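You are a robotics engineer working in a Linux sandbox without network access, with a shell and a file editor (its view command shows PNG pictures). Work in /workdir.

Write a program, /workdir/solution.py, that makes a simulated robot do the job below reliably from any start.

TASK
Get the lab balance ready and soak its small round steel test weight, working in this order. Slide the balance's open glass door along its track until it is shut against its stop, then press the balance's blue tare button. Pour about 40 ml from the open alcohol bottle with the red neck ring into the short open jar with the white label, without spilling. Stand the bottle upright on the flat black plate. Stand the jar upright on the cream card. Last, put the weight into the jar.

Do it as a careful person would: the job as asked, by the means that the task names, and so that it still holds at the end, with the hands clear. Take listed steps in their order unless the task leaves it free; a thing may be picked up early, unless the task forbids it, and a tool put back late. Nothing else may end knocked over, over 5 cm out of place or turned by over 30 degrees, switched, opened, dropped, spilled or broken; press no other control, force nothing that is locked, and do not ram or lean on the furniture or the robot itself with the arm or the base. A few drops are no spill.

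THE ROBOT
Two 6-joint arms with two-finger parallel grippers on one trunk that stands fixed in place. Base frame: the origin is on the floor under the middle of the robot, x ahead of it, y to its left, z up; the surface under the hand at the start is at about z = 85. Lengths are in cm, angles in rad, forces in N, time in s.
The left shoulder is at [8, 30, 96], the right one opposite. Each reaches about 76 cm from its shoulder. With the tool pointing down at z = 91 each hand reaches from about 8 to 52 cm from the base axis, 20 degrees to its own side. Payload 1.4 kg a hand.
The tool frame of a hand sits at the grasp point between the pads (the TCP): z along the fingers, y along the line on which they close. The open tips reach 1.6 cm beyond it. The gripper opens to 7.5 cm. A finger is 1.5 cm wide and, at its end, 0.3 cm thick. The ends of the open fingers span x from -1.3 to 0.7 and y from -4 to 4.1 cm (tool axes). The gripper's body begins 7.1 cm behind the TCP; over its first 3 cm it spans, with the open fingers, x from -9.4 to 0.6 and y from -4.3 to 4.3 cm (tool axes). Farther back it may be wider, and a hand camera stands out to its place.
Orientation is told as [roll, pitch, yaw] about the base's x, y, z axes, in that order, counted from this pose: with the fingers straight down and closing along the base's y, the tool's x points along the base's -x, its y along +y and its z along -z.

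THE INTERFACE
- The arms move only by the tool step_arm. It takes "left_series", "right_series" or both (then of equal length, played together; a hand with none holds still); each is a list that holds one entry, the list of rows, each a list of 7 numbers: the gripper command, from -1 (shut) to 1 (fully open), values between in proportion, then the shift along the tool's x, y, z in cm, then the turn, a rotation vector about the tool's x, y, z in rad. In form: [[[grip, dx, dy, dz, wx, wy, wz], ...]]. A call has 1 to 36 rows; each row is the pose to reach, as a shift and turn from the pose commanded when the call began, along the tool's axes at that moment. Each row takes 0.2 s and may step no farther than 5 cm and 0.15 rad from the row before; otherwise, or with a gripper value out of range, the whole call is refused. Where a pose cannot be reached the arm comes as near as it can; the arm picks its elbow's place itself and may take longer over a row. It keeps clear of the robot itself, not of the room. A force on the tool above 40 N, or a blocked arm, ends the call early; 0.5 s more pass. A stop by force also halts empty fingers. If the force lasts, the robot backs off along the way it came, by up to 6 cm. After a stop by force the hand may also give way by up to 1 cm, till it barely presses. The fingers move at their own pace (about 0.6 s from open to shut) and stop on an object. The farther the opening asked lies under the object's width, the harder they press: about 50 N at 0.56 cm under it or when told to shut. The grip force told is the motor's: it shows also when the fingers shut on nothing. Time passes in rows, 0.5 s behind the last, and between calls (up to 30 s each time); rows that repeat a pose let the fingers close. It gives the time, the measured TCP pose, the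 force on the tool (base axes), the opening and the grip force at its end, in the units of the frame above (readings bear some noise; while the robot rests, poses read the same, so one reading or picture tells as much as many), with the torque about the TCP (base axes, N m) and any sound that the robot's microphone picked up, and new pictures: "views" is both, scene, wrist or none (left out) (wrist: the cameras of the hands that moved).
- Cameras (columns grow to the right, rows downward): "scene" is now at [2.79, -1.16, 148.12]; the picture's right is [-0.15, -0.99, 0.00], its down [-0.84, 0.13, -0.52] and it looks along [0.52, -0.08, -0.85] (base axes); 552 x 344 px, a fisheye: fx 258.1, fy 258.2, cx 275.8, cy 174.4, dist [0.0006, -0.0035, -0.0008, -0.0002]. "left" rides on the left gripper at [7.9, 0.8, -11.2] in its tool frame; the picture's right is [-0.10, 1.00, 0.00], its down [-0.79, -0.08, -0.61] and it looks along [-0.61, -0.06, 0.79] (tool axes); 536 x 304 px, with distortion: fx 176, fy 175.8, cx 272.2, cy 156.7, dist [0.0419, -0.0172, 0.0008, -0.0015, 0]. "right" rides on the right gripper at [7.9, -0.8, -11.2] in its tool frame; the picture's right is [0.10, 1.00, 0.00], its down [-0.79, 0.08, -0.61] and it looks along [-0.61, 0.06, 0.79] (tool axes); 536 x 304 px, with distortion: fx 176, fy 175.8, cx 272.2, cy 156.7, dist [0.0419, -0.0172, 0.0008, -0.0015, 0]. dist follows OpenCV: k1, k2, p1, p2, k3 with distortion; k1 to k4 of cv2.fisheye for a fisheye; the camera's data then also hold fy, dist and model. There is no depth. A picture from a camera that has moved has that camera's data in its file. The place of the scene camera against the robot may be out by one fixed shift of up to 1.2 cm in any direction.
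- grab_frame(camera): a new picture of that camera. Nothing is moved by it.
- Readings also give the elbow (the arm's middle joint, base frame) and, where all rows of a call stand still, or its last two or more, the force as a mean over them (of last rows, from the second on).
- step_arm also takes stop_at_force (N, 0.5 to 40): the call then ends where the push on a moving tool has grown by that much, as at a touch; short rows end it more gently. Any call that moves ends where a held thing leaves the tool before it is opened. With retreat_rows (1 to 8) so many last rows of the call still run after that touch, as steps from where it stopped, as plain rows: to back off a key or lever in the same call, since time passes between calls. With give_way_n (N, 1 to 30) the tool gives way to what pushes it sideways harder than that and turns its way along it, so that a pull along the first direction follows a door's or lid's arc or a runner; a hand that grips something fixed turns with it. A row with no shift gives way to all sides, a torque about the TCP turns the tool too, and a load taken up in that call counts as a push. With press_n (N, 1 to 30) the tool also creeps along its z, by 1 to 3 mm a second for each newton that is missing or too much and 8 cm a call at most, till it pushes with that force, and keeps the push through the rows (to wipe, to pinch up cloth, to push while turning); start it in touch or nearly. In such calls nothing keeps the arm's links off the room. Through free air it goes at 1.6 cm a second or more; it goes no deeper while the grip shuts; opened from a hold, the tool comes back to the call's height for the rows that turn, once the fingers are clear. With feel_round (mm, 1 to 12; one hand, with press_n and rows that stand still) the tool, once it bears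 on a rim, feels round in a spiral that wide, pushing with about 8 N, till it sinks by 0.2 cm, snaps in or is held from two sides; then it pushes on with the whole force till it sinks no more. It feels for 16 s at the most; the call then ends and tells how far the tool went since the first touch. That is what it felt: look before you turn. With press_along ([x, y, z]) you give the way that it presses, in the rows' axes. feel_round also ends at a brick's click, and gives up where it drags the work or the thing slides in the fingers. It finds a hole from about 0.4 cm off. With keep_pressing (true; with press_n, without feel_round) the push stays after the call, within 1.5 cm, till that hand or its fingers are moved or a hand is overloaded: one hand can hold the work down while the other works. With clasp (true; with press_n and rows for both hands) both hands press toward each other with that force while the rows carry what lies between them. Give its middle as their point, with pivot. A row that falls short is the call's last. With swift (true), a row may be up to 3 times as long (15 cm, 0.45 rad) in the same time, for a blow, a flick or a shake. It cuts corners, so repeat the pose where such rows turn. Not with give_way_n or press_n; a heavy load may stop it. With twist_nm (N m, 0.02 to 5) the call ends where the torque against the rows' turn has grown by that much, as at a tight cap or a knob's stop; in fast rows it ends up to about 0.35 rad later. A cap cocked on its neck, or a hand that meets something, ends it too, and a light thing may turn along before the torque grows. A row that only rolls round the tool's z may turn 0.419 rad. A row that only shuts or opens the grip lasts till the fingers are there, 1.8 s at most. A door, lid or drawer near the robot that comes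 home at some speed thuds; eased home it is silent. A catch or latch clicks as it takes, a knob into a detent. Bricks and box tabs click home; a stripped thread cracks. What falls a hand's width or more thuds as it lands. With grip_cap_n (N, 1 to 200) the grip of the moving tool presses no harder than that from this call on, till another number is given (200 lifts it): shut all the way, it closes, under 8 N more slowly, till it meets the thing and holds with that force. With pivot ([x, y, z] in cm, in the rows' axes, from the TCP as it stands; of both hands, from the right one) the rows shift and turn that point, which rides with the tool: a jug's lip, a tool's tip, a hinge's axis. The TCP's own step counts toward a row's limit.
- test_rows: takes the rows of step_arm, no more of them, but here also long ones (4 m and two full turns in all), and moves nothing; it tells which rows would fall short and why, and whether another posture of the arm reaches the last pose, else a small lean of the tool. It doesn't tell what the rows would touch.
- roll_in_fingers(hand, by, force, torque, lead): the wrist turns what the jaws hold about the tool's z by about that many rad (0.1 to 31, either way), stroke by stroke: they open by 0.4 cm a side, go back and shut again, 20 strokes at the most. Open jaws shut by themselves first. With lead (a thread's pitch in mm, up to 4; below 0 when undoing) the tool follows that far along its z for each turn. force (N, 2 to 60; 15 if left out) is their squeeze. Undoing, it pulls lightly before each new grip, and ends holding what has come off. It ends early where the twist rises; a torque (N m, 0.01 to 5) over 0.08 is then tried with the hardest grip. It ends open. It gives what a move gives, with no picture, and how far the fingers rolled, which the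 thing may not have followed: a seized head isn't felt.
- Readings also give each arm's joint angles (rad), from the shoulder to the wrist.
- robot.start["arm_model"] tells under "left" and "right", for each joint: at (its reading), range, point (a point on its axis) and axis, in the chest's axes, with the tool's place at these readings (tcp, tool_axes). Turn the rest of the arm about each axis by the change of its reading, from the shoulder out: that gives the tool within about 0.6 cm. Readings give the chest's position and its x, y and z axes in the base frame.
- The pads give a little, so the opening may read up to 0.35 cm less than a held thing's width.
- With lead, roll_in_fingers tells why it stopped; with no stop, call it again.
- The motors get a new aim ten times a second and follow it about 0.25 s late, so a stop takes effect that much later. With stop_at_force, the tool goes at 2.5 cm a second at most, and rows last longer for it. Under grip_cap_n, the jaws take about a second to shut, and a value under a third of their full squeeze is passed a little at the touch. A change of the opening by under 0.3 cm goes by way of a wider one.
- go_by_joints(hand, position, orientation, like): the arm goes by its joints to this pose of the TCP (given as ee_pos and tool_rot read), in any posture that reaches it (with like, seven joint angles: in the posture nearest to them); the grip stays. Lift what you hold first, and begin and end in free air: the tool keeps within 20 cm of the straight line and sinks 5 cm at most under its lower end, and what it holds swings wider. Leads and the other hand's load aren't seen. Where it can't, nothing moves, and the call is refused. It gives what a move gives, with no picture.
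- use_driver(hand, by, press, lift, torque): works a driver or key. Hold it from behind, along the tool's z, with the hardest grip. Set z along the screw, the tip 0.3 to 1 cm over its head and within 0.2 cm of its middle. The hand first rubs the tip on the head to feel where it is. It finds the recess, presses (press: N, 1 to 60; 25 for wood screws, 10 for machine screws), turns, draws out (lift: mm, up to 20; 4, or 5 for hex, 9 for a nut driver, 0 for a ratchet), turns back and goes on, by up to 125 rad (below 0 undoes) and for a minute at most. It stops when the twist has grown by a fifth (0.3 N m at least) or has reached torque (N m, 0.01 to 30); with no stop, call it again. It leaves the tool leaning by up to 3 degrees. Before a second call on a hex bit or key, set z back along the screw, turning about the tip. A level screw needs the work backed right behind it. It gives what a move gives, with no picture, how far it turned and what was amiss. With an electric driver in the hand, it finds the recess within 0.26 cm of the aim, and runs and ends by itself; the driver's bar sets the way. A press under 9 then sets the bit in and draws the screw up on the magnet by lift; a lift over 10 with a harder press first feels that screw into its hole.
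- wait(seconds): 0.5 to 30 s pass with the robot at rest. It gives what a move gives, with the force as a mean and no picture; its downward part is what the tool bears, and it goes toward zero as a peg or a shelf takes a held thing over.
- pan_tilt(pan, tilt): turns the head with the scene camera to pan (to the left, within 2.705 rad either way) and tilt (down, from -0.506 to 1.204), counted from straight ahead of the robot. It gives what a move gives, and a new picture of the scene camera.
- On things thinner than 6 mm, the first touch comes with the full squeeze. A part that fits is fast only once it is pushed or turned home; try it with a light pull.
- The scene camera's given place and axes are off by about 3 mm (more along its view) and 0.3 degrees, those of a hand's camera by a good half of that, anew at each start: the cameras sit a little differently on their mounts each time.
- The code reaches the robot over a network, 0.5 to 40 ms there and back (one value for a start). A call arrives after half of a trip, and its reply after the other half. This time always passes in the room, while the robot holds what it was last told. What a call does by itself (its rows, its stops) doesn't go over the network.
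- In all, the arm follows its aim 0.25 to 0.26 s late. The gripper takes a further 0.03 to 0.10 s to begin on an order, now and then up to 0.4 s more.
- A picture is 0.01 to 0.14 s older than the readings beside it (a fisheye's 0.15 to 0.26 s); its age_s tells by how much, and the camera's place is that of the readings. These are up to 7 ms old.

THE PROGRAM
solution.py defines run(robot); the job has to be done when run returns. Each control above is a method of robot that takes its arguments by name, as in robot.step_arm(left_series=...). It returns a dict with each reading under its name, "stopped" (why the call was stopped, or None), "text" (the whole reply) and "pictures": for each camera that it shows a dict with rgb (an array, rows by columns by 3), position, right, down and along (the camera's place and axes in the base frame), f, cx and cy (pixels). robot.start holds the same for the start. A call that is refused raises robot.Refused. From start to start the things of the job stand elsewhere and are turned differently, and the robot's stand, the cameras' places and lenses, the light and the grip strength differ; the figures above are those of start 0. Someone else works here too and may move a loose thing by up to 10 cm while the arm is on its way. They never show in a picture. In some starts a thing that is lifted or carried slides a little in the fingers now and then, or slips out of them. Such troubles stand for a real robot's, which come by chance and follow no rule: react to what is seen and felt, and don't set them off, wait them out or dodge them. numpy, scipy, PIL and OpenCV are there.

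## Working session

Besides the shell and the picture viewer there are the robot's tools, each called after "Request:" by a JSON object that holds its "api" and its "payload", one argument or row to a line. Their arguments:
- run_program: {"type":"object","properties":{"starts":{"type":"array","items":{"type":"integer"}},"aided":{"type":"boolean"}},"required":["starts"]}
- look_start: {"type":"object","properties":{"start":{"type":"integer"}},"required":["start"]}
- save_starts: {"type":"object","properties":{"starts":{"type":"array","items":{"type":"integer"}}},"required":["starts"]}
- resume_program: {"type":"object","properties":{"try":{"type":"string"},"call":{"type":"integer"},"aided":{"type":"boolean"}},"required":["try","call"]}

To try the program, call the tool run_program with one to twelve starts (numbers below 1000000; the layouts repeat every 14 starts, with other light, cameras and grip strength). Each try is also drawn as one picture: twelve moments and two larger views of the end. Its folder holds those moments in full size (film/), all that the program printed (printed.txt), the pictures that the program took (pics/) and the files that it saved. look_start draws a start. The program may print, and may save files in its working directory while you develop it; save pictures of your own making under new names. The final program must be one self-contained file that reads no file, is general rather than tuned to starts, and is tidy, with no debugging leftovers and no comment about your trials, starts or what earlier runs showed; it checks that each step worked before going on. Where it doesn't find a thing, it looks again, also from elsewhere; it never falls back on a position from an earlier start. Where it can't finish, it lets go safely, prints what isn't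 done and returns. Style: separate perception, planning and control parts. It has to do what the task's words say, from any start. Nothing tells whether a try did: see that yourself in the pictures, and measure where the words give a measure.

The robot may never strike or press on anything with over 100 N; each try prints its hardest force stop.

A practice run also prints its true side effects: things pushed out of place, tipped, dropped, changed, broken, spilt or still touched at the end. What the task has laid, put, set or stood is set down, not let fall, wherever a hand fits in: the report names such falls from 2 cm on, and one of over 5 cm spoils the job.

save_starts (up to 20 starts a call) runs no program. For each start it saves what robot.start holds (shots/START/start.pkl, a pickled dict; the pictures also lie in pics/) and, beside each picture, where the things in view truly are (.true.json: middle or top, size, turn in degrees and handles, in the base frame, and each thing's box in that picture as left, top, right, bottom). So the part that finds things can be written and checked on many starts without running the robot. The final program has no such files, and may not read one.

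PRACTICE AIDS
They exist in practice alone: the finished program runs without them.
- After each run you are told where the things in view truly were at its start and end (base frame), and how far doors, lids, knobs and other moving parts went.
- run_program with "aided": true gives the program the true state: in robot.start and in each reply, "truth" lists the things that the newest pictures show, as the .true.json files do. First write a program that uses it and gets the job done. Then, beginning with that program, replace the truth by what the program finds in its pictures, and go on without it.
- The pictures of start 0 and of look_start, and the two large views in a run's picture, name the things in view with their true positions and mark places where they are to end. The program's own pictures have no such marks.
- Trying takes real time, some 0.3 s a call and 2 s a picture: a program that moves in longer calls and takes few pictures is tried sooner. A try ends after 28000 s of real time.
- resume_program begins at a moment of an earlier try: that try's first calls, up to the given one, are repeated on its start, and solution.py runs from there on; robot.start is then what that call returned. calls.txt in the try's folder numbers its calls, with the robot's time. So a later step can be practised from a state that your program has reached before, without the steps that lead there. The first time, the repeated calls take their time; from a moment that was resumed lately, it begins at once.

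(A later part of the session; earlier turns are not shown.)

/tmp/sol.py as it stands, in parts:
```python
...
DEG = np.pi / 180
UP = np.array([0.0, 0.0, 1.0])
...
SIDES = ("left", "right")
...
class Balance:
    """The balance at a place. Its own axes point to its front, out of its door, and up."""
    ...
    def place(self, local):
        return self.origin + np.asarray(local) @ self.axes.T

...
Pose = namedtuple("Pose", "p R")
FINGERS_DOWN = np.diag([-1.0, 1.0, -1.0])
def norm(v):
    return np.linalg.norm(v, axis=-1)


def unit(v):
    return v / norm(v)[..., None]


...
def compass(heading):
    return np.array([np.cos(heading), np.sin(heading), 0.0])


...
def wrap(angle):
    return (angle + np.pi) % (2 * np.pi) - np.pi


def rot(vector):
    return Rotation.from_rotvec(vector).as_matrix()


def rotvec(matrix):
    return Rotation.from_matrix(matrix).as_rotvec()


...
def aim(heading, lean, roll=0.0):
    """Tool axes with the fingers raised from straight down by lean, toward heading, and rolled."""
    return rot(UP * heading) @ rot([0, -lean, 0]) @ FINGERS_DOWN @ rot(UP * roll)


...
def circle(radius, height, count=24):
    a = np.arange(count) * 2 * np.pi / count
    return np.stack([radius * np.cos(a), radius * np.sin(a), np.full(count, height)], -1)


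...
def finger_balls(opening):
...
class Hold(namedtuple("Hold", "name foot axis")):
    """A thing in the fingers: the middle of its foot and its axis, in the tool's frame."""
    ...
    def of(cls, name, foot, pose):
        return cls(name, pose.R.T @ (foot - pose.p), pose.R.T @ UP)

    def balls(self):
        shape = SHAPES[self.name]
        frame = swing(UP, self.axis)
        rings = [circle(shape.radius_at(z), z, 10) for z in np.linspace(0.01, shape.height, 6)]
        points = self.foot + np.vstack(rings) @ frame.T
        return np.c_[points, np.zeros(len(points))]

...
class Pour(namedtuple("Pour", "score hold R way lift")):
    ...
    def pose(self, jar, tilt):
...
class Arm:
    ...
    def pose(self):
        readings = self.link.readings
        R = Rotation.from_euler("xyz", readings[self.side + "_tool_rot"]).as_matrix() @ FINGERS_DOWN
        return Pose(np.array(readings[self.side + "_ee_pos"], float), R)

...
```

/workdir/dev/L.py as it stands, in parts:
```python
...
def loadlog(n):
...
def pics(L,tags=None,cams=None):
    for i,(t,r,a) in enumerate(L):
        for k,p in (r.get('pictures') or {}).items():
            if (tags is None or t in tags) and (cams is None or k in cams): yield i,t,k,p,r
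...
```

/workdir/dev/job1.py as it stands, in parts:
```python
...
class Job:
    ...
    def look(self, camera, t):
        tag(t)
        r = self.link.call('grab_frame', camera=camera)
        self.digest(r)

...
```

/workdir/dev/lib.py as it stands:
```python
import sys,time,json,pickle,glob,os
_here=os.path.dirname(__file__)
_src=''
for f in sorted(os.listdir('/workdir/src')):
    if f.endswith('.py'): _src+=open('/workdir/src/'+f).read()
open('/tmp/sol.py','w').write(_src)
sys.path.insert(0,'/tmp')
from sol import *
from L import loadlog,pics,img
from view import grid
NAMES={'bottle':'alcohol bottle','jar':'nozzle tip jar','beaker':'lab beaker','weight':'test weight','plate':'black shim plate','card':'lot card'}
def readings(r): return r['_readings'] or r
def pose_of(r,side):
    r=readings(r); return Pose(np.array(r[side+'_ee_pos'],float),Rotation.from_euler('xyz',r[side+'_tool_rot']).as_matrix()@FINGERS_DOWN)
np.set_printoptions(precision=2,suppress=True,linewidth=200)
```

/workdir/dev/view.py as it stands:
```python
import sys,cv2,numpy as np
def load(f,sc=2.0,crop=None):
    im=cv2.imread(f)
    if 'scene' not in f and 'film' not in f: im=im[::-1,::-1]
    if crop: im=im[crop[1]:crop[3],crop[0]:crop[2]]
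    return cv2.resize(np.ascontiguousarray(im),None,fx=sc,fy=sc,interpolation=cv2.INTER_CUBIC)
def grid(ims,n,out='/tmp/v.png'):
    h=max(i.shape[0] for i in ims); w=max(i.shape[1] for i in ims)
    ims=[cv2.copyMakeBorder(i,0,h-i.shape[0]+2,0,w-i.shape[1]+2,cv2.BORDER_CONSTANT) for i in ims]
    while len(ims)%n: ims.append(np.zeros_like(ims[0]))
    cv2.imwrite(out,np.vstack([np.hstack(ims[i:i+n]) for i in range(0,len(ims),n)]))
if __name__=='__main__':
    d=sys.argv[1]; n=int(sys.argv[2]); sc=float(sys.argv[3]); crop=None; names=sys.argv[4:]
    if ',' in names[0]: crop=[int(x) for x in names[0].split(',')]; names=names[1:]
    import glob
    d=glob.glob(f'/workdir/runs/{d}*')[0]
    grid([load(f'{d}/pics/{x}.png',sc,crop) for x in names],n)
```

```bash
cd /workdir/dev; python3 - <<'E'
from lib import *
for d in sorted(glob.glob('/workdir/runs/00[89]*')):
  run=os.path.basename(d); L=pickle.load(open(d+'/log.pkl','rb')); st=L[0][1]
  for side in SIDES:
    P=lambda r:Pose(np.array(r[side+'_ee_pos'],float),Rotation.from_euler('xyz',r[side+'_tool_rot']).as_matrix()@FINGERS_DOWN)
    cmd=P(st); out=[]
    for i,(t,r,a) in enumerate(L):
        if a and a['tool']=='step_arm' and side+'_series' in a['args']:
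            row=np.array(a['args'][side+'_series'][0][-1])
            cmd=Pose(cmd.p+cmd.R@row[1:4],cmd.R@rot(row[4:])); p=P(r)
            e=rotvec(cmd.R.T@p.R)/DEG
            out.append((i,t,norm(e),e[1],norm(p.p-cmd.p)))
    if max(o[2] for o in out)>2.4:
        first=[k for k,o in enumerate(out) if o[2]>2.4][0]
        print(run,side,' '.join('%.1f%s'%(o[2],'+' if o[3]>0 else '-') for o in out[first-1:]))
E
```

```text
008_start0 left 1.9- 3.1- 2.9- 0.8+ 1.4+ 0.8+ 1.1- 1.1- 1.0- 0.8- 4.6+ 4.3+ 3.6+ 2.3+ 3.4+ 4.2+ 1.8+ 1.9+ 1.6+ 2.1+ 1.2+ 1.9- 2.0- 1.9- 1.9- 1.8- 2.0- 1.2+ 2.5+ 1.9+ 2.3+ 1.7+ 2.2+ 1.0- 1.0- 1.0+ 1.0+ 0.6- 0.6+ 0.5- 0.2+ 0.2+ 1.9+ 0.5- 1.0+ 1.0+ 1.7- 1.2- 0.2- 0.1+ 0.6- 0.7- 1.5+ 0.7- 0.7+ 0.7+ 1.8+ 1.9+ 1.9+ 2.1+ 0.4+ 1.3+ 1.7+ 1.6+ 0.9- 2.6- 1.7- 1.8- 1.4+ 1.1+
008_start0 right 2.1- 3.9- 5.9- 8.0- 0.7+ 1.2+ 0.6-
009_start1 left 1.1- 3.8- 0.6- 1.2+ 0.9- 0.4+ 0.7+ 0.6- 1.0+ 0.6+ 0.7- 2.1+ 1.9+ 1.7+ 0.6+ 1.1+ 2.2+ 0.4+ 0.3+ 1.5+ 1.2+ 0.4- 0.5-
009_start1 right 2.1+ 5.3- 0.7- 1.1+ 0.6- 0.5- 0.4+ 0.9- 0.7- 0.6- 0.4+ 1.4- 0.4- 0.7- 0.6- 4.5+ 4.1+ 2.6+ 2.4+ 3.6+ 4.4+ 2.7+ 2.4+ 3.5+ 2.8+ 2.6+ 2.1+ 3.6+ 2.4+ 2.5- 3.6+ 2.1- 2.0- 3.1+ 3.5+ 1.4+ 2.8+ 1.5+ 2.7- 2.2- 0.4- 0.4- 0.4- 0.5- 0.4+ 0.9- 0.7- 0.7- 2.5+ 2.3+ 1.6+ 1.4+ 0.5+ 1.8- 1.8- 0.5+ 0.5+
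009_start11 left 1.4+ 3.2+ 1.2+ 0.9+ 0.6+ 1.0- 1.3- 1.2- 1.6- 4.4- 0.8- 1.1+ 1.0+ 0.8- 0.6- 0.7- 0.7- 0.8- 4.2+ 4.3+ 4.5+ 2.7+ 3.6+ 4.4+ 2.0+ 2.5+ 3.8+ 2.0+ 1.7+ 1.5+ 1.5- 1.9- 2.0- 1.9- 1.6+ 2.3+ 2.0+ 2.4+ 1.9+ 0.8+ 4.1- 4.3- 3.6- 3.6- 4.4- 3.5- 3.4+ 4.9+ 5.2+ 13.6+ 13.5+ 14.0+ 13.0+ 13.0+ 14.8+ 13.8+ 13.6+ 10.5+ 10.4+ 10.6+ 10.5+ 10.1+ 10.2+ 10.3+ 11.3+ 10.7+ 11.5+ 10.4+ 10.2+ 11.0+ 11.1+ 11.7+ 12.2+ 10.7+ 11.6+ 11.6+ 11.2+ 11.6+ 11.8+ 11.1+ 10.9+ 11.9+ 11.1+ 11.1+ 12.0+ 11.9+ 11.3+ 11.0+
009_start12 left 1.3- 4.7- 1.5- 0.6+ 1.0- 0.3- 0.5+ 0.9- 0.7- 0.7- 2.0+ 1.3+ 0.5+ 0.8+ 1.0+ 2.2- 2.4- 1.0+ 1.0+ 0.8+ 1.0- 0.5+ 0.5+ 0.4+ 0.2- 2.7+ 2.6+ 1.4+ 1.7+ 1.1+ 2.7+ 2.6+ 2.5+ 1.1+ 0.3+ 1.0- 2.1- 1.3+ 1.1+ 2.1+ 1.1+
009_start12 right 2.0+ 5.1+ 1.8+ 1.2+ 0.4- 0.2- 0.7- 0.9- 0.6- 0.6- 4.8+ 4.2+ 3.0+ 2.9+ 2.2+ 4.0+ 4.3+ 2.7+ 2.4+ 3.8+ 2.5+ 2.4+ 1.9+ 1.6- 3.9+ 1.9+ 2.1- 1.8- 3.0+ 3.3+ 1.5+ 3.2+ 3.0+ 1.6+ 1.3- 1.2- 0.3+ 0.7+
009_start13 right 1.1- 3.3+ 1.0+ 1.0+ 0.8+ 1.2- 0.7- 0.9- 1.2- 0.7- 0.8- 0.5- 3.9- 8.8- 2.7- 0.5- 1.4- 0.4+ 1.0+ 0.8+ 1.2+ 0.3- 0.7+ 0.5+ 3.7+ 2.8+ 2.2+ 2.0+ 1.6+ 1.6+ 1.5+ 1.7- 1.7- 1.6- 1.5+ 2.1+ 1.7+ 1.7+ 1.2+ 2.6- 2.7- 0.7- 0.8- 0.5- 0.5- 0.7+ 0.8- 0.6- 0.4- 2.2+ 1.3+ 0.9+ 0.8+ 3.0- 3.0- 3.6- 3.2- 3.7- 3.4- 3.3- 2.9- 3.1- 3.3- 3.5- 3.4- 3.4- 3.6- 3.6- 2.7- 2.7- 4.0- 3.3- 3.5- 3.3- 3.1- 3.2- 3.3- 3.8- 3.7- 4.2- 4.1- 2.4- 2.4- 2.3- 2.9- 3.4- 3.3- 3.0- 3.8- 4.0- 4.1- 4.0- 3.9- 3.7- 2.4-
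009_start2 left 2.4+ 2.9+ 2.6+ 2.2+ 1.0+ 2.3+ 2.5+ 1.8+ 1.6+ 0.5+ 0.7+ 0.4+ 0.4- 0.5-
009_start2 right 2.0+ 5.1+ 1.2+ 1.0+ 0.4- 0.2- 0.8- 0.9- 0.9- 0.8- 4.2+ 5.0+ 2.8+ 2.2+ 2.6+ 4.2+ 4.8+ 2.4+ 2.5+ 2.1+ 2.0+ 2.9+ 3.3+ 1.8- 2.6+ 3.2+ 1.9- 1.7- 2.9+ 3.1+ 1.6+ 2.8+ 2.0+ 2.4+ 1.9+ 1.4- 1.2- 0.6- 0.3+
009_start3 left 2.4+ 4.6+ 1.7+ 0.9+ 0.7+ 1.1- 1.1- 0.8+ 0.3- 0.8+ 0.6+ 0.7+ 1.1- 3.0- 0.6- 1.0+ 0.9+ 0.7- 0.5- 0.6- 0.5- 0.4- 4.4+ 4.0+ 1.9+ 3.3+ 2.3+ 3.3+ 2.7+ 1.8+ 3.2+ 1.5+ 2.6+ 1.5+ 2.4+ 1.7- 1.7- 1.9- 1.1+ 2.3+ 2.0+ 3.0+ 1.8+ 2.6+ 1.8+ 2.0- 2.0- 1.0+ 1.0+ 0.6+ 0.4+ 0.3+ 0.3+ 1.9+ 1.1+ 0.7+ 0.3- 0.6+ 2.1- 2.3- 0.4- 0.2- 0.8- 0.5- 0.4- 0.6+ 0.5- 0.5- 0.5+ 0.4- 0.3- 0.3- 2.1+ 2.0+ 1.9+ 0.9+ 0.6+ 1.8+ 1.8+ 1.1+ 1.3- 1.9- 1.2- 2.2+ 2.2+ 1.7+ 0.8+
009_start4 left 1.8+ 3.1+ 1.3+ 1.0+ 1.1+ 0.6- 0.3+ 1.0+ 1.1+ 1.3+ 1.3+ 1.2- 3.7- 0.4+ 1.2+ 1.0+ 1.0- 0.6- 0.8- 1.2- 1.3- 1.4- 1.4- 1.5+ 1.1+ 0.9+ 4.5+ 4.8+ 2.3+ 2.3+ 4.1+ 2.1+ 3.4+ 2.0+ 2.7+ 1.6+ 2.5+ 1.8+ 2.0- 1.6- 2.0- 1.2+ 2.1+ 1.7+ 1.5+ 1.5+ 0.8- 0.8- 1.0+ 1.0+ 0.4- 0.9+ 0.6+ 0.5+ 0.7- 0.7- 1.7+ 0.6- 0.4+ 0.5+ 0.3+ 0.4- 0.3+ 2.5- 1.1- 0.3- 0.2- 0.6- 0.5- 0.5- 0.7- 0.4- 0.6+ 0.4+ 2.0+ 0.9+ 2.2+ 2.2+ 2.1+ 1.8+ 1.8+ 1.4+ 0.3+ 0.4+ 0.1- 1.3+ 0.8+ 0.5- 0.6-
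009_start5 left 2.1- 3.4- 1.4- 1.0+ 0.6- 0.2- 0.7- 0.5- 0.4- 0.4- 1.8+ 0.5+ 0.5+ 0.5+ 0.3+ 2.3- 1.8- 0.9+ 0.6+ 0.5- 0.5+ 0.4+ 0.4- 2.3+ 3.1+ 2.4+ 0.3+ 1.1+ 1.8+ 0.4+ 0.5+ 1.8- 2.7- 4.9- 2.1- 0.7+ 0.5+ 1.0+ 0.9+
009_start5 right 1.3- 3.5+ 0.1+ 1.2+ 0.6- 0.4- 0.8- 0.9- 0.7- 0.8- 4.3+ 4.3+ 2.2+ 1.9+ 4.3+ 4.3+ 3.1+ 3.8+ 4.3+ 3.1+ 3.7+ 4.5+ 2.0+ 1.7- 2.3+ 2.1- 1.8- 2.2- 3.6+ 2.3+ 1.4+ 2.8+ 1.7+ 2.3+ 1.1- 1.1- 0.3- 0.4+
009_start6 left 1.5- 4.1- 1.2+ 1.5+ 1.4+ 0.2- 0.7- 1.0- 1.0- 1.1- 1.0- 0.4+ 0.7+ 1.4+ 1.4+ 4.3+ 3.3+ 1.9+ 3.1+ 2.0+ 1.7+ 1.5- 1.6- 1.7- 2.0- 1.8+ 2.3+ 1.4+ 2.1+ 1.3+ 1.3+ 1.1+ 1.9- 1.8- 0.9+ 0.9+ 0.9- 0.8- 0.8+ 0.6- 0.5- 1.9+ 0.6- 0.6+ 0.3+ 2.4- 1.8- 0.7+ 0.7+ 0.5- 0.4+ 0.6+ 0.8- 0.6- 0.7- 2.0+ 2.2+ 1.8+ 0.9+ 0.3+ 2.4+ 2.2+ 1.8+ 0.7+ 1.3+ 0.6- 1.2- 0.8+ 0.7+ 1.0+ 0.8+
009_start6 right 1.5+ 3.4- 0.6+ 1.0+ 0.6-
009_start7 left 1.4- 4.3- 1.3- 1.1+ 1.0- 0.5- 0.6+ 1.0+ 0.5- 0.5- 0.5+ 0.4+ 2.0+ 1.3+ 0.5+ 0.2- 0.8+ 0.2+ 2.9- 3.3- 2.1- 2.0- 3.8- 2.9- 2.7- 2.1- 2.8- 2.2- 1.9- 1.9- 2.1- 2.0- 1.1- 1.3- 1.1- 2.0- 2.8- 4.4- 4.4- 4.5- 4.5- 4.9- 4.8- 4.5- 6.4- 6.3- 10.1- 10.4- 14.2- 12.8- 7.5- 6.5- 7.7- 7.2- 6.7+
009_start7 right 1.0+ 2.8- 1.0+ 1.1+ 0.6- 0.4- 0.6+ 0.4- 0.9- 0.7+ 0.6+ 4.0+ 3.8+ 2.4+ 1.8+ 2.7+ 1.8+ 1.6+ 1.6- 1.7- 1.6- 1.9- 2.4+ 2.9+ 1.5+ 2.5+ 1.9+ 1.5+ 1.7- 1.8- 0.4- 0.3-
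009_start8 left 1.4- 3.7- 1.2+ 1.3+ 1.1+ 0.8- 0.6- 0.8- 0.8- 0.7- 4.8+ 5.3+ 2.5+ 3.7+ 4.6+ 2.2+ 2.5+ 2.0+ 1.6+ 1.5+ 2.0- 2.3- 1.9- 1.7+ 2.3+ 2.1+ 2.0+ 1.8+ 2.3+ 1.8+ 1.3- 1.4- 0.6+ 0.6+ 0.5- 0.5- 0.8+ 0.8- 0.8+ 0.8+ 2.5+ 0.7+ 1.2+ 0.9+ 1.8- 1.3- 0.4+ 0.3+ 0.5- 0.3- 0.3- 0.4- 0.4- 1.2+ 0.4+ 1.0- 0.6- 1.7+ 2.1+ 2.0+ 1.3+ 1.9+ 1.9+ 1.9+ 2.0+ 1.8+ 1.9+ 0.9+ 1.5+ 1.1+ 0.4- 0.5-
009_start8 right 1.5- 4.2+ 0.0+ 1.2+ 0.9-
009_start9 left 1.5+ 4.8+ 4.7+ 2.1+ 3.4+ 4.1+ 2.3+ 3.0+ 2.2+ 1.7+ 3.2+ 1.6+ 1.6+ 1.5- 1.7- 2.0- 1.2+ 2.2+ 2.0+ 3.2+ 1.8+ 2.0+ 2.1+ 0.7- 0.7- 0.7+ 0.7+ 0.4- 0.8+ 0.4- 0.3- 1.9+ 0.6+ 1.1+ 0.3+ 2.1- 1.2- 0.6- 0.5- 0.9- 0.2+ 0.6- 0.4+ 0.8+ 0.6+ 2.2+ 1.9+ 1.5+ 0.3+ 0.8+ 0.5+ 0.9+ 0.3+ 1.6+ 1.0+ 0.4- 0.7-
009_start9 right 1.5- 3.9+ 0.6+ 1.3+ 0.3-
```

```bash
cd /workdir
cat > src/1a_camera.py <<'E'


# ======================================================================================
# Perception
# ======================================================================================

class View:
    """A picture with the lens and the pose of the camera that took it."""

    def __init__(self, picture):
        self.rgb = np.ascontiguousarray(picture["rgb"])
        self.size = np.array(self.rgb.shape[1::-1])
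        axes = np.array([picture["right"], picture["down"], picture["along"]], float).T
        self.pose = Pose(np.array(picture["position"], float), rot(rotvec(axes)))
        self.focal = np.array([picture["f"], picture.get("fy", picture["f"])])
        self.centre = np.array([picture["cx"], picture["cy"]])
        self.lens = np.array(picture["dist"], float)
        self.fisheye = picture["model"] == "fisheye"

    def pixels(self, seen):
        """Where points that are given in the camera's own axes show in the picture."""
        x, y, z, k = seen[..., 0], seen[..., 1], seen[..., 2], self.lens
        if self.fisheye:
            r = np.hypot(x, y) + 1e-9
            angle = np.arctan2(r, z)
            gain = angle * np.polyval([k[3], k[2], k[1], k[0], 1], angle ** 2) / r
            return np.stack([x * gain, y * gain], -1) * self.focal + self.centre
        x, y = x / np.maximum(z, 0.01), y / np.maximum(z, 0.01)
        r2 = np.minimum(x * x + y * y, 3.6)
        gain = np.polyval([k[4], k[1], k[0], 1], r2) + 2 * np.clip(k[2] * y + k[3] * x, -0.02, 0.02)
        return np.stack([x * gain + k[3] * r2, y * gain + k[2] * r2], -1) * self.focal + self.centre

    def project(self, points):
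        return self.pixels((points - self.pose.p) @ self.pose.R)

    def sights(self, pixels):
        """The directions, in the camera's own axes, in which these pixels look."""
        flat = ((np.asarray(pixels, float) - self.centre) / self.focal).reshape(-1, 1, 2)
        if self.fisheye:
            flat = cv2.fisheye.undistortPoints(flat, np.eye(3), self.lens)
        else:
            flat = cv2.undistortPointsIter(flat, np.eye(3), self.lens, None, None, (3, 20, 1e-6))
        return unit(np.c_[flat.reshape(-1, 2), np.ones(len(flat))]).reshape(np.shape(pixels)[:-1] + (3,))

    def hit(self, pixels, height):
        """Where these pixels look at a level plane."""
        rays = self.sights(pixels) @ self.pose.R.T
        return self.pose.p + rays * ((height - self.pose.p[2]) / rays[..., 2])[..., None]

    def shows(self, pixels, margin=2):
        return ((pixels >= margin) & (pixels <= self.size - 1 - margin)).all(-1)
E
cd dev; cat > v1.py <<'E'
from lib import *
LSD=cv2.createLineSegmentDetector(cv2.LSD_REFINE_STD,1.0,0.6,1.0)
def hand_mask(view,tool,opening,hold=None):
    m=np.zeros(view.rgb.shape[:2],np.uint8)
    fb=finger_balls(opening)[:,:3]
    parts=[]
    for sg in (-1,1):
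        f=fb[np.sign(fb[:,1])==sg] if opening>0.01 else fb
        parts.append(f)
    parts.append(np.array([(x,y,z) for x in (-9.9,0.9) for y in (-5.2,5.2) for z in (-6.0,-10)]))
    if hold is not None: parts.append(hold.balls()[:,:3])
    for P in parts:
        uv=view.project(tool.p+P@tool.R.T)
        cv2.fillConvexPoly(m,cv2.convexHull(np.clip(uv,-2000,2000).astype(np.int32)),1)
    return cv2.dilate(m,np.ones((7,7),np.uint8))
def segments(view,mask=None,least=12):
    g=cv2.cvtColor(view.rgb,cv2.COLOR_RGB2GRAY)
    g=cv2.GaussianBlur(g,(0,0),0.7)
    s=LSD.detect(g)[0].reshape(-1,2,2)
    L=norm(s[:,0]-s[:,1]); keep=L>least
    if mask is not None:
        for t in (0.1,0.5,0.9):
            p=np.clip((s[:,0]*t+s[:,1]*(1-t)).round().astype(int),0,view.size-1); keep&=mask[p[:,1],p[:,0]]==0
    return s[keep],L[keep]
def orient(view,segs,L,yaws,span=8):
    r=view.sights(segs)@view.pose.R.T
    n=unit(np.cross(r[:,0],r[:,1])); m=unit(r[:,0]+r[:,1])
    D=np.array([UP]+[compass(y+k*np.pi/2) for y in yaws for k in (0,1)])
    sig=np.hypot(0.25*DEG,0.35/L)
    def resid(W):
        d=np.einsum('wji,dj->wdi',rot(W),D)
        a=d@n.T/np.sqrt(np.maximum(1-(d@m.T)**2,0.02))
        return a
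    g=np.arange(-span,span+.1,1.0)*DEG
    W=np.array(list(product(g,g,g)))
    a=np.abs(resid(W)).min(1)
    sc=(np.exp(-0.5*a**2/(sig**2+(0.8*DEG)**2))*np.minimum(L,80)).sum(1)*np.exp(-0.5*(norm(W)/(14*DEG))**2)
    w=W[sc.argmax()]
    for wide in (1.0,0.5,0.2,0,0):
        A=resid(w[None])[0]; k=np.abs(A).argmin(0); i=np.arange(len(L)); a=A[k,i]
        J=np.stack([(resid((w+1e-4*e)[None])[0][k,i]-a)/1e-4 for e in np.eye(3)],-1)
        s2=sig**2+(wide*DEG)**2
        wt=1/s2/(1+a**2/s2/2)**3
        H=J.T@(J*wt[:,None])+np.eye(3)/(5*DEG)**2
        w=w-np.linalg.solve(H,J.T@(wt*a)+w/(5*DEG)**2)
    inl=np.abs(a)<2*sig
    return w,np.sqrt(np.diag(np.linalg.inv(H))),k,inl
def balance_yaw(L):
    for t,r,a in L:
        for th in r.get('truth',[]):
            if th['name']=='lab balance side door':
                return np.radians(round(np.degrees(np.arctan2(-th['axis'][1],-th['axis'][0]))/15)*15)
if __name__=='__main__':
    L=loadlog(sys.argv[1]); yb=balance_yaw(L); ims=[]
    for i,t,k,p,r in pics(L,None,SIDES):
        if i==0: continue
        v=View(p); tool=pose_of(r,k); op=readings(r)[k+'_opening']
        hold=Hold.of('bottle',np.array([0,0,-7.]),Pose(np.zeros(3),aim(0,68*DEG))) if 5.7<op<6.3 else None
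        m=hand_mask(v,tool,op,hold); s,l=segments(v,m)
        t0=time.time(); w,sd,kk,inl=orient(v,s,l,[yb,yb-30*DEG])
        print(i,t,k,'w tool',tool.R.T@w/DEG,'world',w/DEG,'sd',sd/DEG,inl.sum(),len(l),'%.2f'%(time.time()-t0))
        if t in sys.argv[2:]:
            im=v.rgb[...,::-1].copy(); im[m>0]//=2
            for q,c,ok in zip(s,kk,inl): cv2.line(im,tuple(q[0].astype(int)),tuple(q[1].astype(int)),[(0,255,0),(255,0,255),(255,255,0),(0,255,255),(0,128,255)][c] if ok else (0,0,255),1)
            ims.append(im[::-1,::-1].copy())
    if ims: grid(ims,3)
E
python3 v1.py 008 knob3 button2 "bottle mid" tilt35 tilt84 "above plate" "jar mid" "weight mid" dip1
```

```text
11 knob6 right w tool [ 0.38 -0.9   3.09] world [ 3.01  0.66 -1.01] sd [0.07 0.08 0.14] 139 169 0.82
15 knob3 right w tool [ 0.43 -1.09  2.96] world [ 2.97  0.47 -1.05] sd [0.07 0.08 0.13] 142 180 0.25
19 knob0 right w tool [ 0.64 -0.93  2.99] world [ 2.88  0.59 -1.26] sd [0.07 0.09 0.17] 130 169 0.15
21 knobmid right w tool [ 0.67 -1.05  2.91] world [ 2.89  0.43 -1.24] sd [0.08 0.1  0.18] 124 160 0.13
23 knobend right w tool [ 1.11 -1.02  2.98] world [ 2.85  0.43 -1.68] sd [0.07 0.08 0.14] 135 161 0.11
25 knobend right w tool [ 1.2  -1.    2.95] world [ 2.8   0.44 -1.77] sd [0.07 0.09 0.19] 116 149 0.11
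27 knobend right w tool [ 1.27 -0.94  2.94] world [ 2.74  0.47 -1.85] sd [0.07 0.09 0.17] 118 151 0.11
29 knobend right w tool [ 1.41 -0.98  2.92] world [ 2.73  0.43 -1.96] sd [0.06 0.09 0.15] 118 150 0.11
31 knobfree right w tool [ 0.54 -0.76  3.  ] world [ 2.84  0.71 -1.14] sd [0.07 0.09 0.17] 114 153 0.11
33 knobaway right w tool [ 0.69 -0.97  2.75] world [ 2.68  0.44 -1.26] sd [0.07 0.09 0.21] 126 167 0.12
38 button4 left w tool [ 1.81  0.6  -4.35] world [-2.19  3.8   1.82] sd [0.13 0.18 0.15] 65 123 0.09
40 button2 left w tool [ 2.72  0.57 -4.12] world [-2.49  4.18  0.98] sd [0.16 0.15 0.07] 62 117 0.09
42 button2shut left w tool [ 2.31  0.41 -3.69] world [-2.25  3.62  0.98] sd [0.12 0.17 0.06] 67 127 0.10
44 press left w tool [ 2.52  0.87 -4.05] world [-2.13  4.21  1.11] sd [0.14 0.16 0.16] 58 119 0.09
46 press left w tool [ 2.4   0.9  -3.97] world [-2.04  4.11  1.13] sd [0.21 0.2  0.37] 61 117 0.15
48 press left w tool [ 2.47  0.39 -4.1 ] world [-2.52  3.91  1.17] sd [0.15 0.19 0.36] 56 110 0.09
50 press left w tool [ 2.63  0.85 -3.95] world [-2.16  4.21  0.96] sd [0.2  0.16 0.07] 62 120 0.08
53 pressed left w tool [ 1.78  0.47 -4.56] world [-2.37  3.82  1.99] sd [0.1  0.15 0.08] 67 120 0.11
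57 bottle near left w tool [ 0.12  1.37 -2.85] world [0.2  3.01 0.95] sd [0.11 0.22 0.12] 68 136 0.18
60 bottle mid left w tool [-1.45 -0.25  0.42] world [ 0.14 -0.96  1.19] sd [0.12 0.16 0.28] 55 109 0.09
62 bottle at left w tool [ 0.95  1.42 -2.56] world [0.22 3.07 0.08] sd [0.11 0.24 0.35] 50 110 0.07
64 bottle shut left w tool [-0.34  1.9  -4.42] world [0.16 4.4  1.97] sd [0.11 0.26 0.18] 49 91 0.07
68 bottle held left w tool [ 1.2   2.16 -3.67] world [0.45 4.39 0.25] sd [0.12 0.24 0.27] 43 81 0.05
73 tilt0 left w tool [ 1.19  2.12 -3.57] world [-3.01  3.1   0.22] sd [0.08 0.1  0.07] 94 146 0.09
77 tilt35 left w tool [ 1.63  1.38 -2.74] world [-2.5   1.92  1.46] sd [0.1  0.12 0.1 ] 76 133 0.11
81 tilt60 left w tool [ 1.93  1.61 -2.  ] world [-1.73  1.75  2.06] sd [0.13 0.1  0.11] 74 111 0.09
83 tilt72 left w tool [ 1.92  1.37 -1.85] world [-1.54  1.29  2.23] sd [0.12 0.13 0.11] 81 131 0.11
85 tilt76 left w tool [ 2.    1.24 -1.64] world [-1.5   1.23  2.11] sd [0.13 0.12 0.15] 69 111 0.09
87 tilt78 left w tool [ 1.9   1.51 -1.94] world [-1.38  1.05  2.58] sd [0.13 0.13 0.18] 70 112 0.09
89 tilt80 left w tool [ 1.82  1.31 -1.75] world [-1.31  0.94  2.34] sd [0.14 0.13 0.15] 71 111 0.27
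91 tilt82 left w tool [ 1.82  1.52 -1.84] world [-1.21  0.9   2.59] sd [0.13 0.15 0.19] 69 105 0.08
93 tilt84 left w tool [ 1.93  1.19 -1.76] world [-1.39  0.82  2.37] sd [0.13 0.14 0.15] 68 109 0.08
95 hold0 left w tool [ 1.85  1.18 -1.67] world [-1.3   0.81  2.29] sd [0.12 0.15 0.18] 65 106 0.08
97 hold1 left w tool [ 1.85  1.3  -1.7 ] world [-1.24  0.84  2.39] sd [0.11 0.15 0.17] 68 104 0.06
99 hold2 left w tool [ 1.89  1.34 -1.9 ] world [-1.34  0.77  2.57] sd [0.13 0.15 0.13] 66 116 0.08
102 back65 left w tool [ 1.85  1.42 -1.68] world [-1.53  1.52  1.9 ] sd [0.12 0.12 0.11] 76 118 0.10
104 back35 left w tool [ 1.74  1.41 -2.44] world [-2.34  2.02  1.2 ] sd [0.11 0.13 0.11] 74 127 0.15
106 back0 left w tool [ 1.5   2.01 -3.32] world [-2.93  2.96 -0.13] sd [0.09 0.11 0.14] 96 158 0.22
110 above plate left w tool [ 0.85  2.74 -2.82] world [-0.31  4.    0.29] sd [0.12 0.28 0.07] 54 74 0.05
114 down plate left w tool [ 0.86  2.58 -2.66] world [-0.34  3.78  0.14] sd [0.11 0.3  0.1 ] 55 74 0.04
116 released plate left w tool [ 0.81  2.69 -2.62] world [-0.23  3.83  0.17] sd [0.12 0.26 0.11] 56 98 0.06
118 left plate left w tool [ 1.14  2.47 -2.71] world [-0.53  3.81 -0.05] sd [0.12 0.16 0.19] 58 120 0.08
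122 jar near left w tool [ 1.15  2.22 -2.92] world [-2.33  3.    0.61] sd [0.09 0.1  0.2 ] 122 177 0.35
125 jar mid left w tool [ 0.84  2.31 -2.88] world [-2.13  3.03  0.82] sd [0.12 0.11 0.2 ] 85 145 0.13
128 jar at left w tool [ 0.7   2.35 -3.03] world [-2.16  3.09  1.01] sd [0.13 0.12 0.13] 85 156 0.23
130 jar shut left w tool [ 0.85  2.25 -3.03] world [-2.26  3.01  0.89] sd [0.12 0.09 0.14] 76 143 0.11
133 jar held left w tool [ 1.11  2.04 -2.62] world [-2.12  2.75  0.44] sd [0.16 0.13 0.29] 73 145 0.11
136 above card left w tool [ 0.6   2.62 -3.04] world [-1.17  3.72  1.12] sd [0.11 0.1  0.14] 57 109 0.08
140 down card left w tool [ 0.66  2.37 -2.88] world [-1.21  3.47  0.92] sd [0.09 0.1  0.15] 59 104 0.07
142 released card left w tool [ 0.9   2.44 -2.83] world [-1.25  3.56  0.72] sd [0.1  0.12 0.18] 66 107 0.07
144 left card left w tool [ 0.84  2.48 -2.87] world [-1.23  3.6   0.82] sd [0.08 0.11 0.1 ] 95 132 0.08
148 weight near left w tool [ 0.89  2.07 -3.04] world [-2.51  1.79  2.2 ] sd [0.13 0.09 0.15] 117 199 0.59
152 weight mid left w tool [ 1.13  2.43 -3.1 ] world [-2.81  2.08  2.13] sd [0.13 0.09 0.16] 119 186 0.18
155 weight at left w tool [ 0.91  2.24 -3.3 ] world [-2.71  1.88  2.43] sd [0.13 0.1  0.15] 116 175 0.12
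157 weight shut left w tool [ 1.09  2.21 -3.27] world [-2.84  1.82  2.32] sd [0.11 0.1  0.14] 114 176 1.04
159 weight held left w tool [ 0.82  2.28 -3.31] world [-2.64  1.92  2.49] sd [0.12 0.09 0.13] 116 173 0.14
165 above jar left w tool [ 0.66  2.4  -3.03] world [-0.6   3.09  2.33] sd [0.11 0.11 0.09] 85 149 0.10
169 dip1 left w tool [ 0.73  2.45 -3.14] world [-0.68  3.19  2.39] sd [0.12 0.1  0.09] 74 159 0.11
171 dip4 left w tool [ 0.84  2.52 -2.9 ] world [-0.65  3.25  2.12] sd [0.12 0.11 0.1 ] 75 148 0.10
174 dip6 left w tool [ 0.79  2.33 -2.92] world [-0.75  3.09  2.12] sd [0.12 0.09 0.09] 80 146 0.10
177 dropped left w tool [ 0.85  2.38 -2.97] world [-0.78  3.17  2.13] sd [0.12 0.1  0.1 ] 73 138 0.09
179 out left w tool [ 0.83  2.55 -2.97] world [-0.63  3.27  2.22] sd [0.11 0.1  0.08] 74 148 0.10
```

View /tmp/v.png

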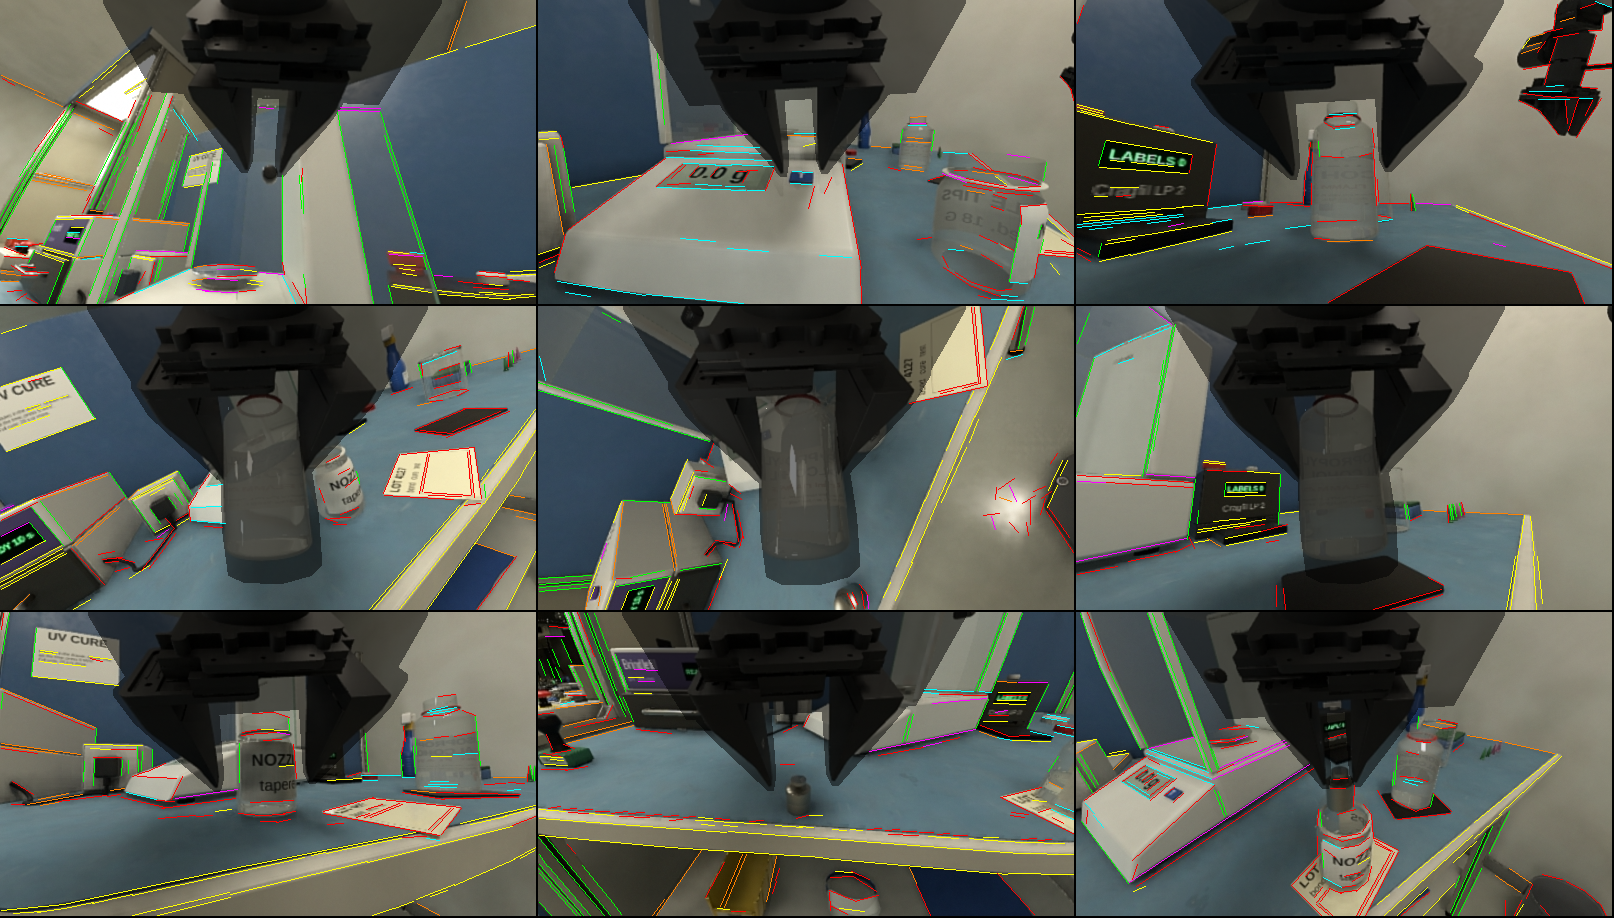

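```bash
cd /workdir/dev; python3 L.py 009_start11,009_start2,009_start13,009_start4,009_start7,009_start9 2 2.6 130,30,450,220 scene "before bottle"
```

```text
(no output)
```

View /tmp/v.png

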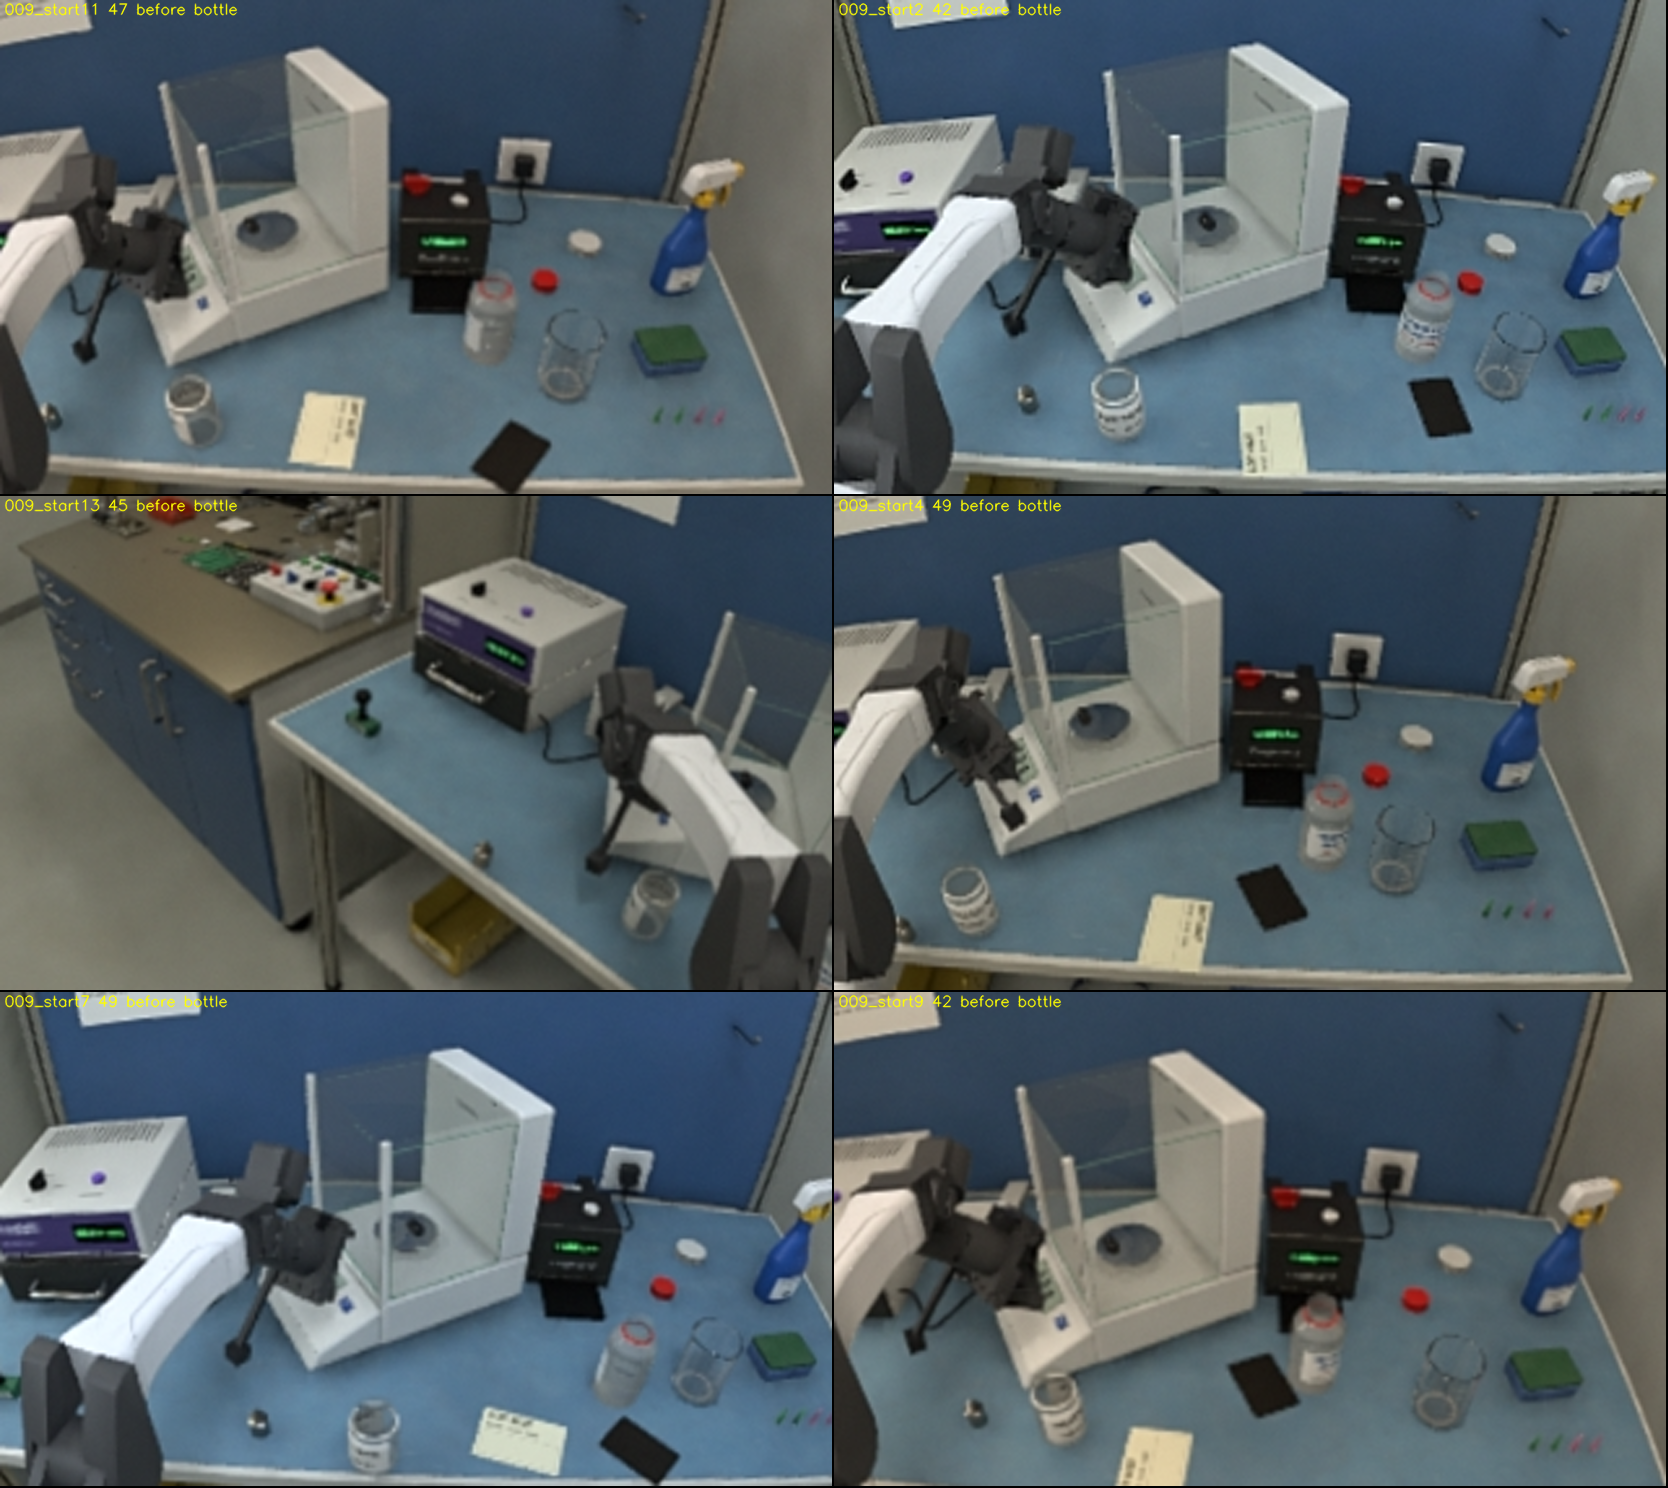

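```bash
cd /workdir/dev; cat > v2.py <<'E'
from lib import *
def truth_balance(L):
    for t,r,a in L:
        for th in r.get('truth',[]):
            if th['name']=='lab balance':
                yaw=np.radians(th['yaw']+270); return Balance(th['centre'][0],th['centre'][1],wrap(yaw))
def draw(view,curves,sc,crop=None,col=(0,255,0),dots=False):
    im=cv2.resize(view.rgb[...,::-1].copy(),None,fx=sc,fy=sc,interpolation=cv2.INTER_CUBIC)
    for P in curves:
        uv=(((view.project(P)+.5)*sc-.5)*16).clip(-1e5,1e5).astype(np.int32)
        if dots:
            for q in uv: cv2.circle(im,tuple(int(x) for x in q),14,col,-1,cv2.LINE_AA,4)
        else: cv2.polylines(im,[uv],False,col,1,cv2.LINE_AA,4)
    if not view.fisheye: im=im[::-1,::-1]
    if crop: im=im[int(crop[1]*sc):int(crop[3]*sc),int(crop[0]*sc):int(crop[2]*sc)]
    return np.ascontiguousarray(im)
def poly(*pts):
    pts=np.array(pts,float); return np.concatenate([np.linspace(a,b,max(2,int(norm(b-a)/1.0))) for a,b in zip(pts,pts[1:])])
if __name__=='__main__':
    C=[]
    for s in (-10.5,10.5):
        C.append(poly((-16.5,s,.8),(16.5,s,.8),(16.5,s,3.0),(5.5,s,7.5),(5.5,s,8),(-11.5,s,8),(-11.5,s,31),(-16.5,s,31),(-16.5,s,.8)))
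        C.append(poly((5.2,s*.95,8),(5.2,s*.95,31)))
    for f,z in ((16.5,.8),(16.5,3),(5.5,8),(-11.5,31),(-16.5,31)): C.append(poly((f,-10.5,z),(f,10.5,z)))
    C.append(circle(4.5,10.1)+[-2.64,0,0])
    ims=[]
    for run in ('009_start9','009_start13','009_start7'):
        L=loadlog(run); b=truth_balance(L); print(b.origin,b.yaw/DEG)
        for i,t,k,p,r in list(pics(L,['survey']))[1:2]:
            v=View(p); c=v.project(b.origin+UP*14).astype(int)
            ims.append(draw(v,[b.place(x) for x in C],5,(c[0]-65,max(0,c[1]-70),c[0]+55,c[1]+70),dots=True))
    grid(ims,3)
E
python3 v2.py
```

```text
[72.3 17.5 85. ] 119.99999999999996
[ 70.5 -45.8  85. ] 75.00000000000001
[77.3  2.5 85. ] 119.99999999999996
```

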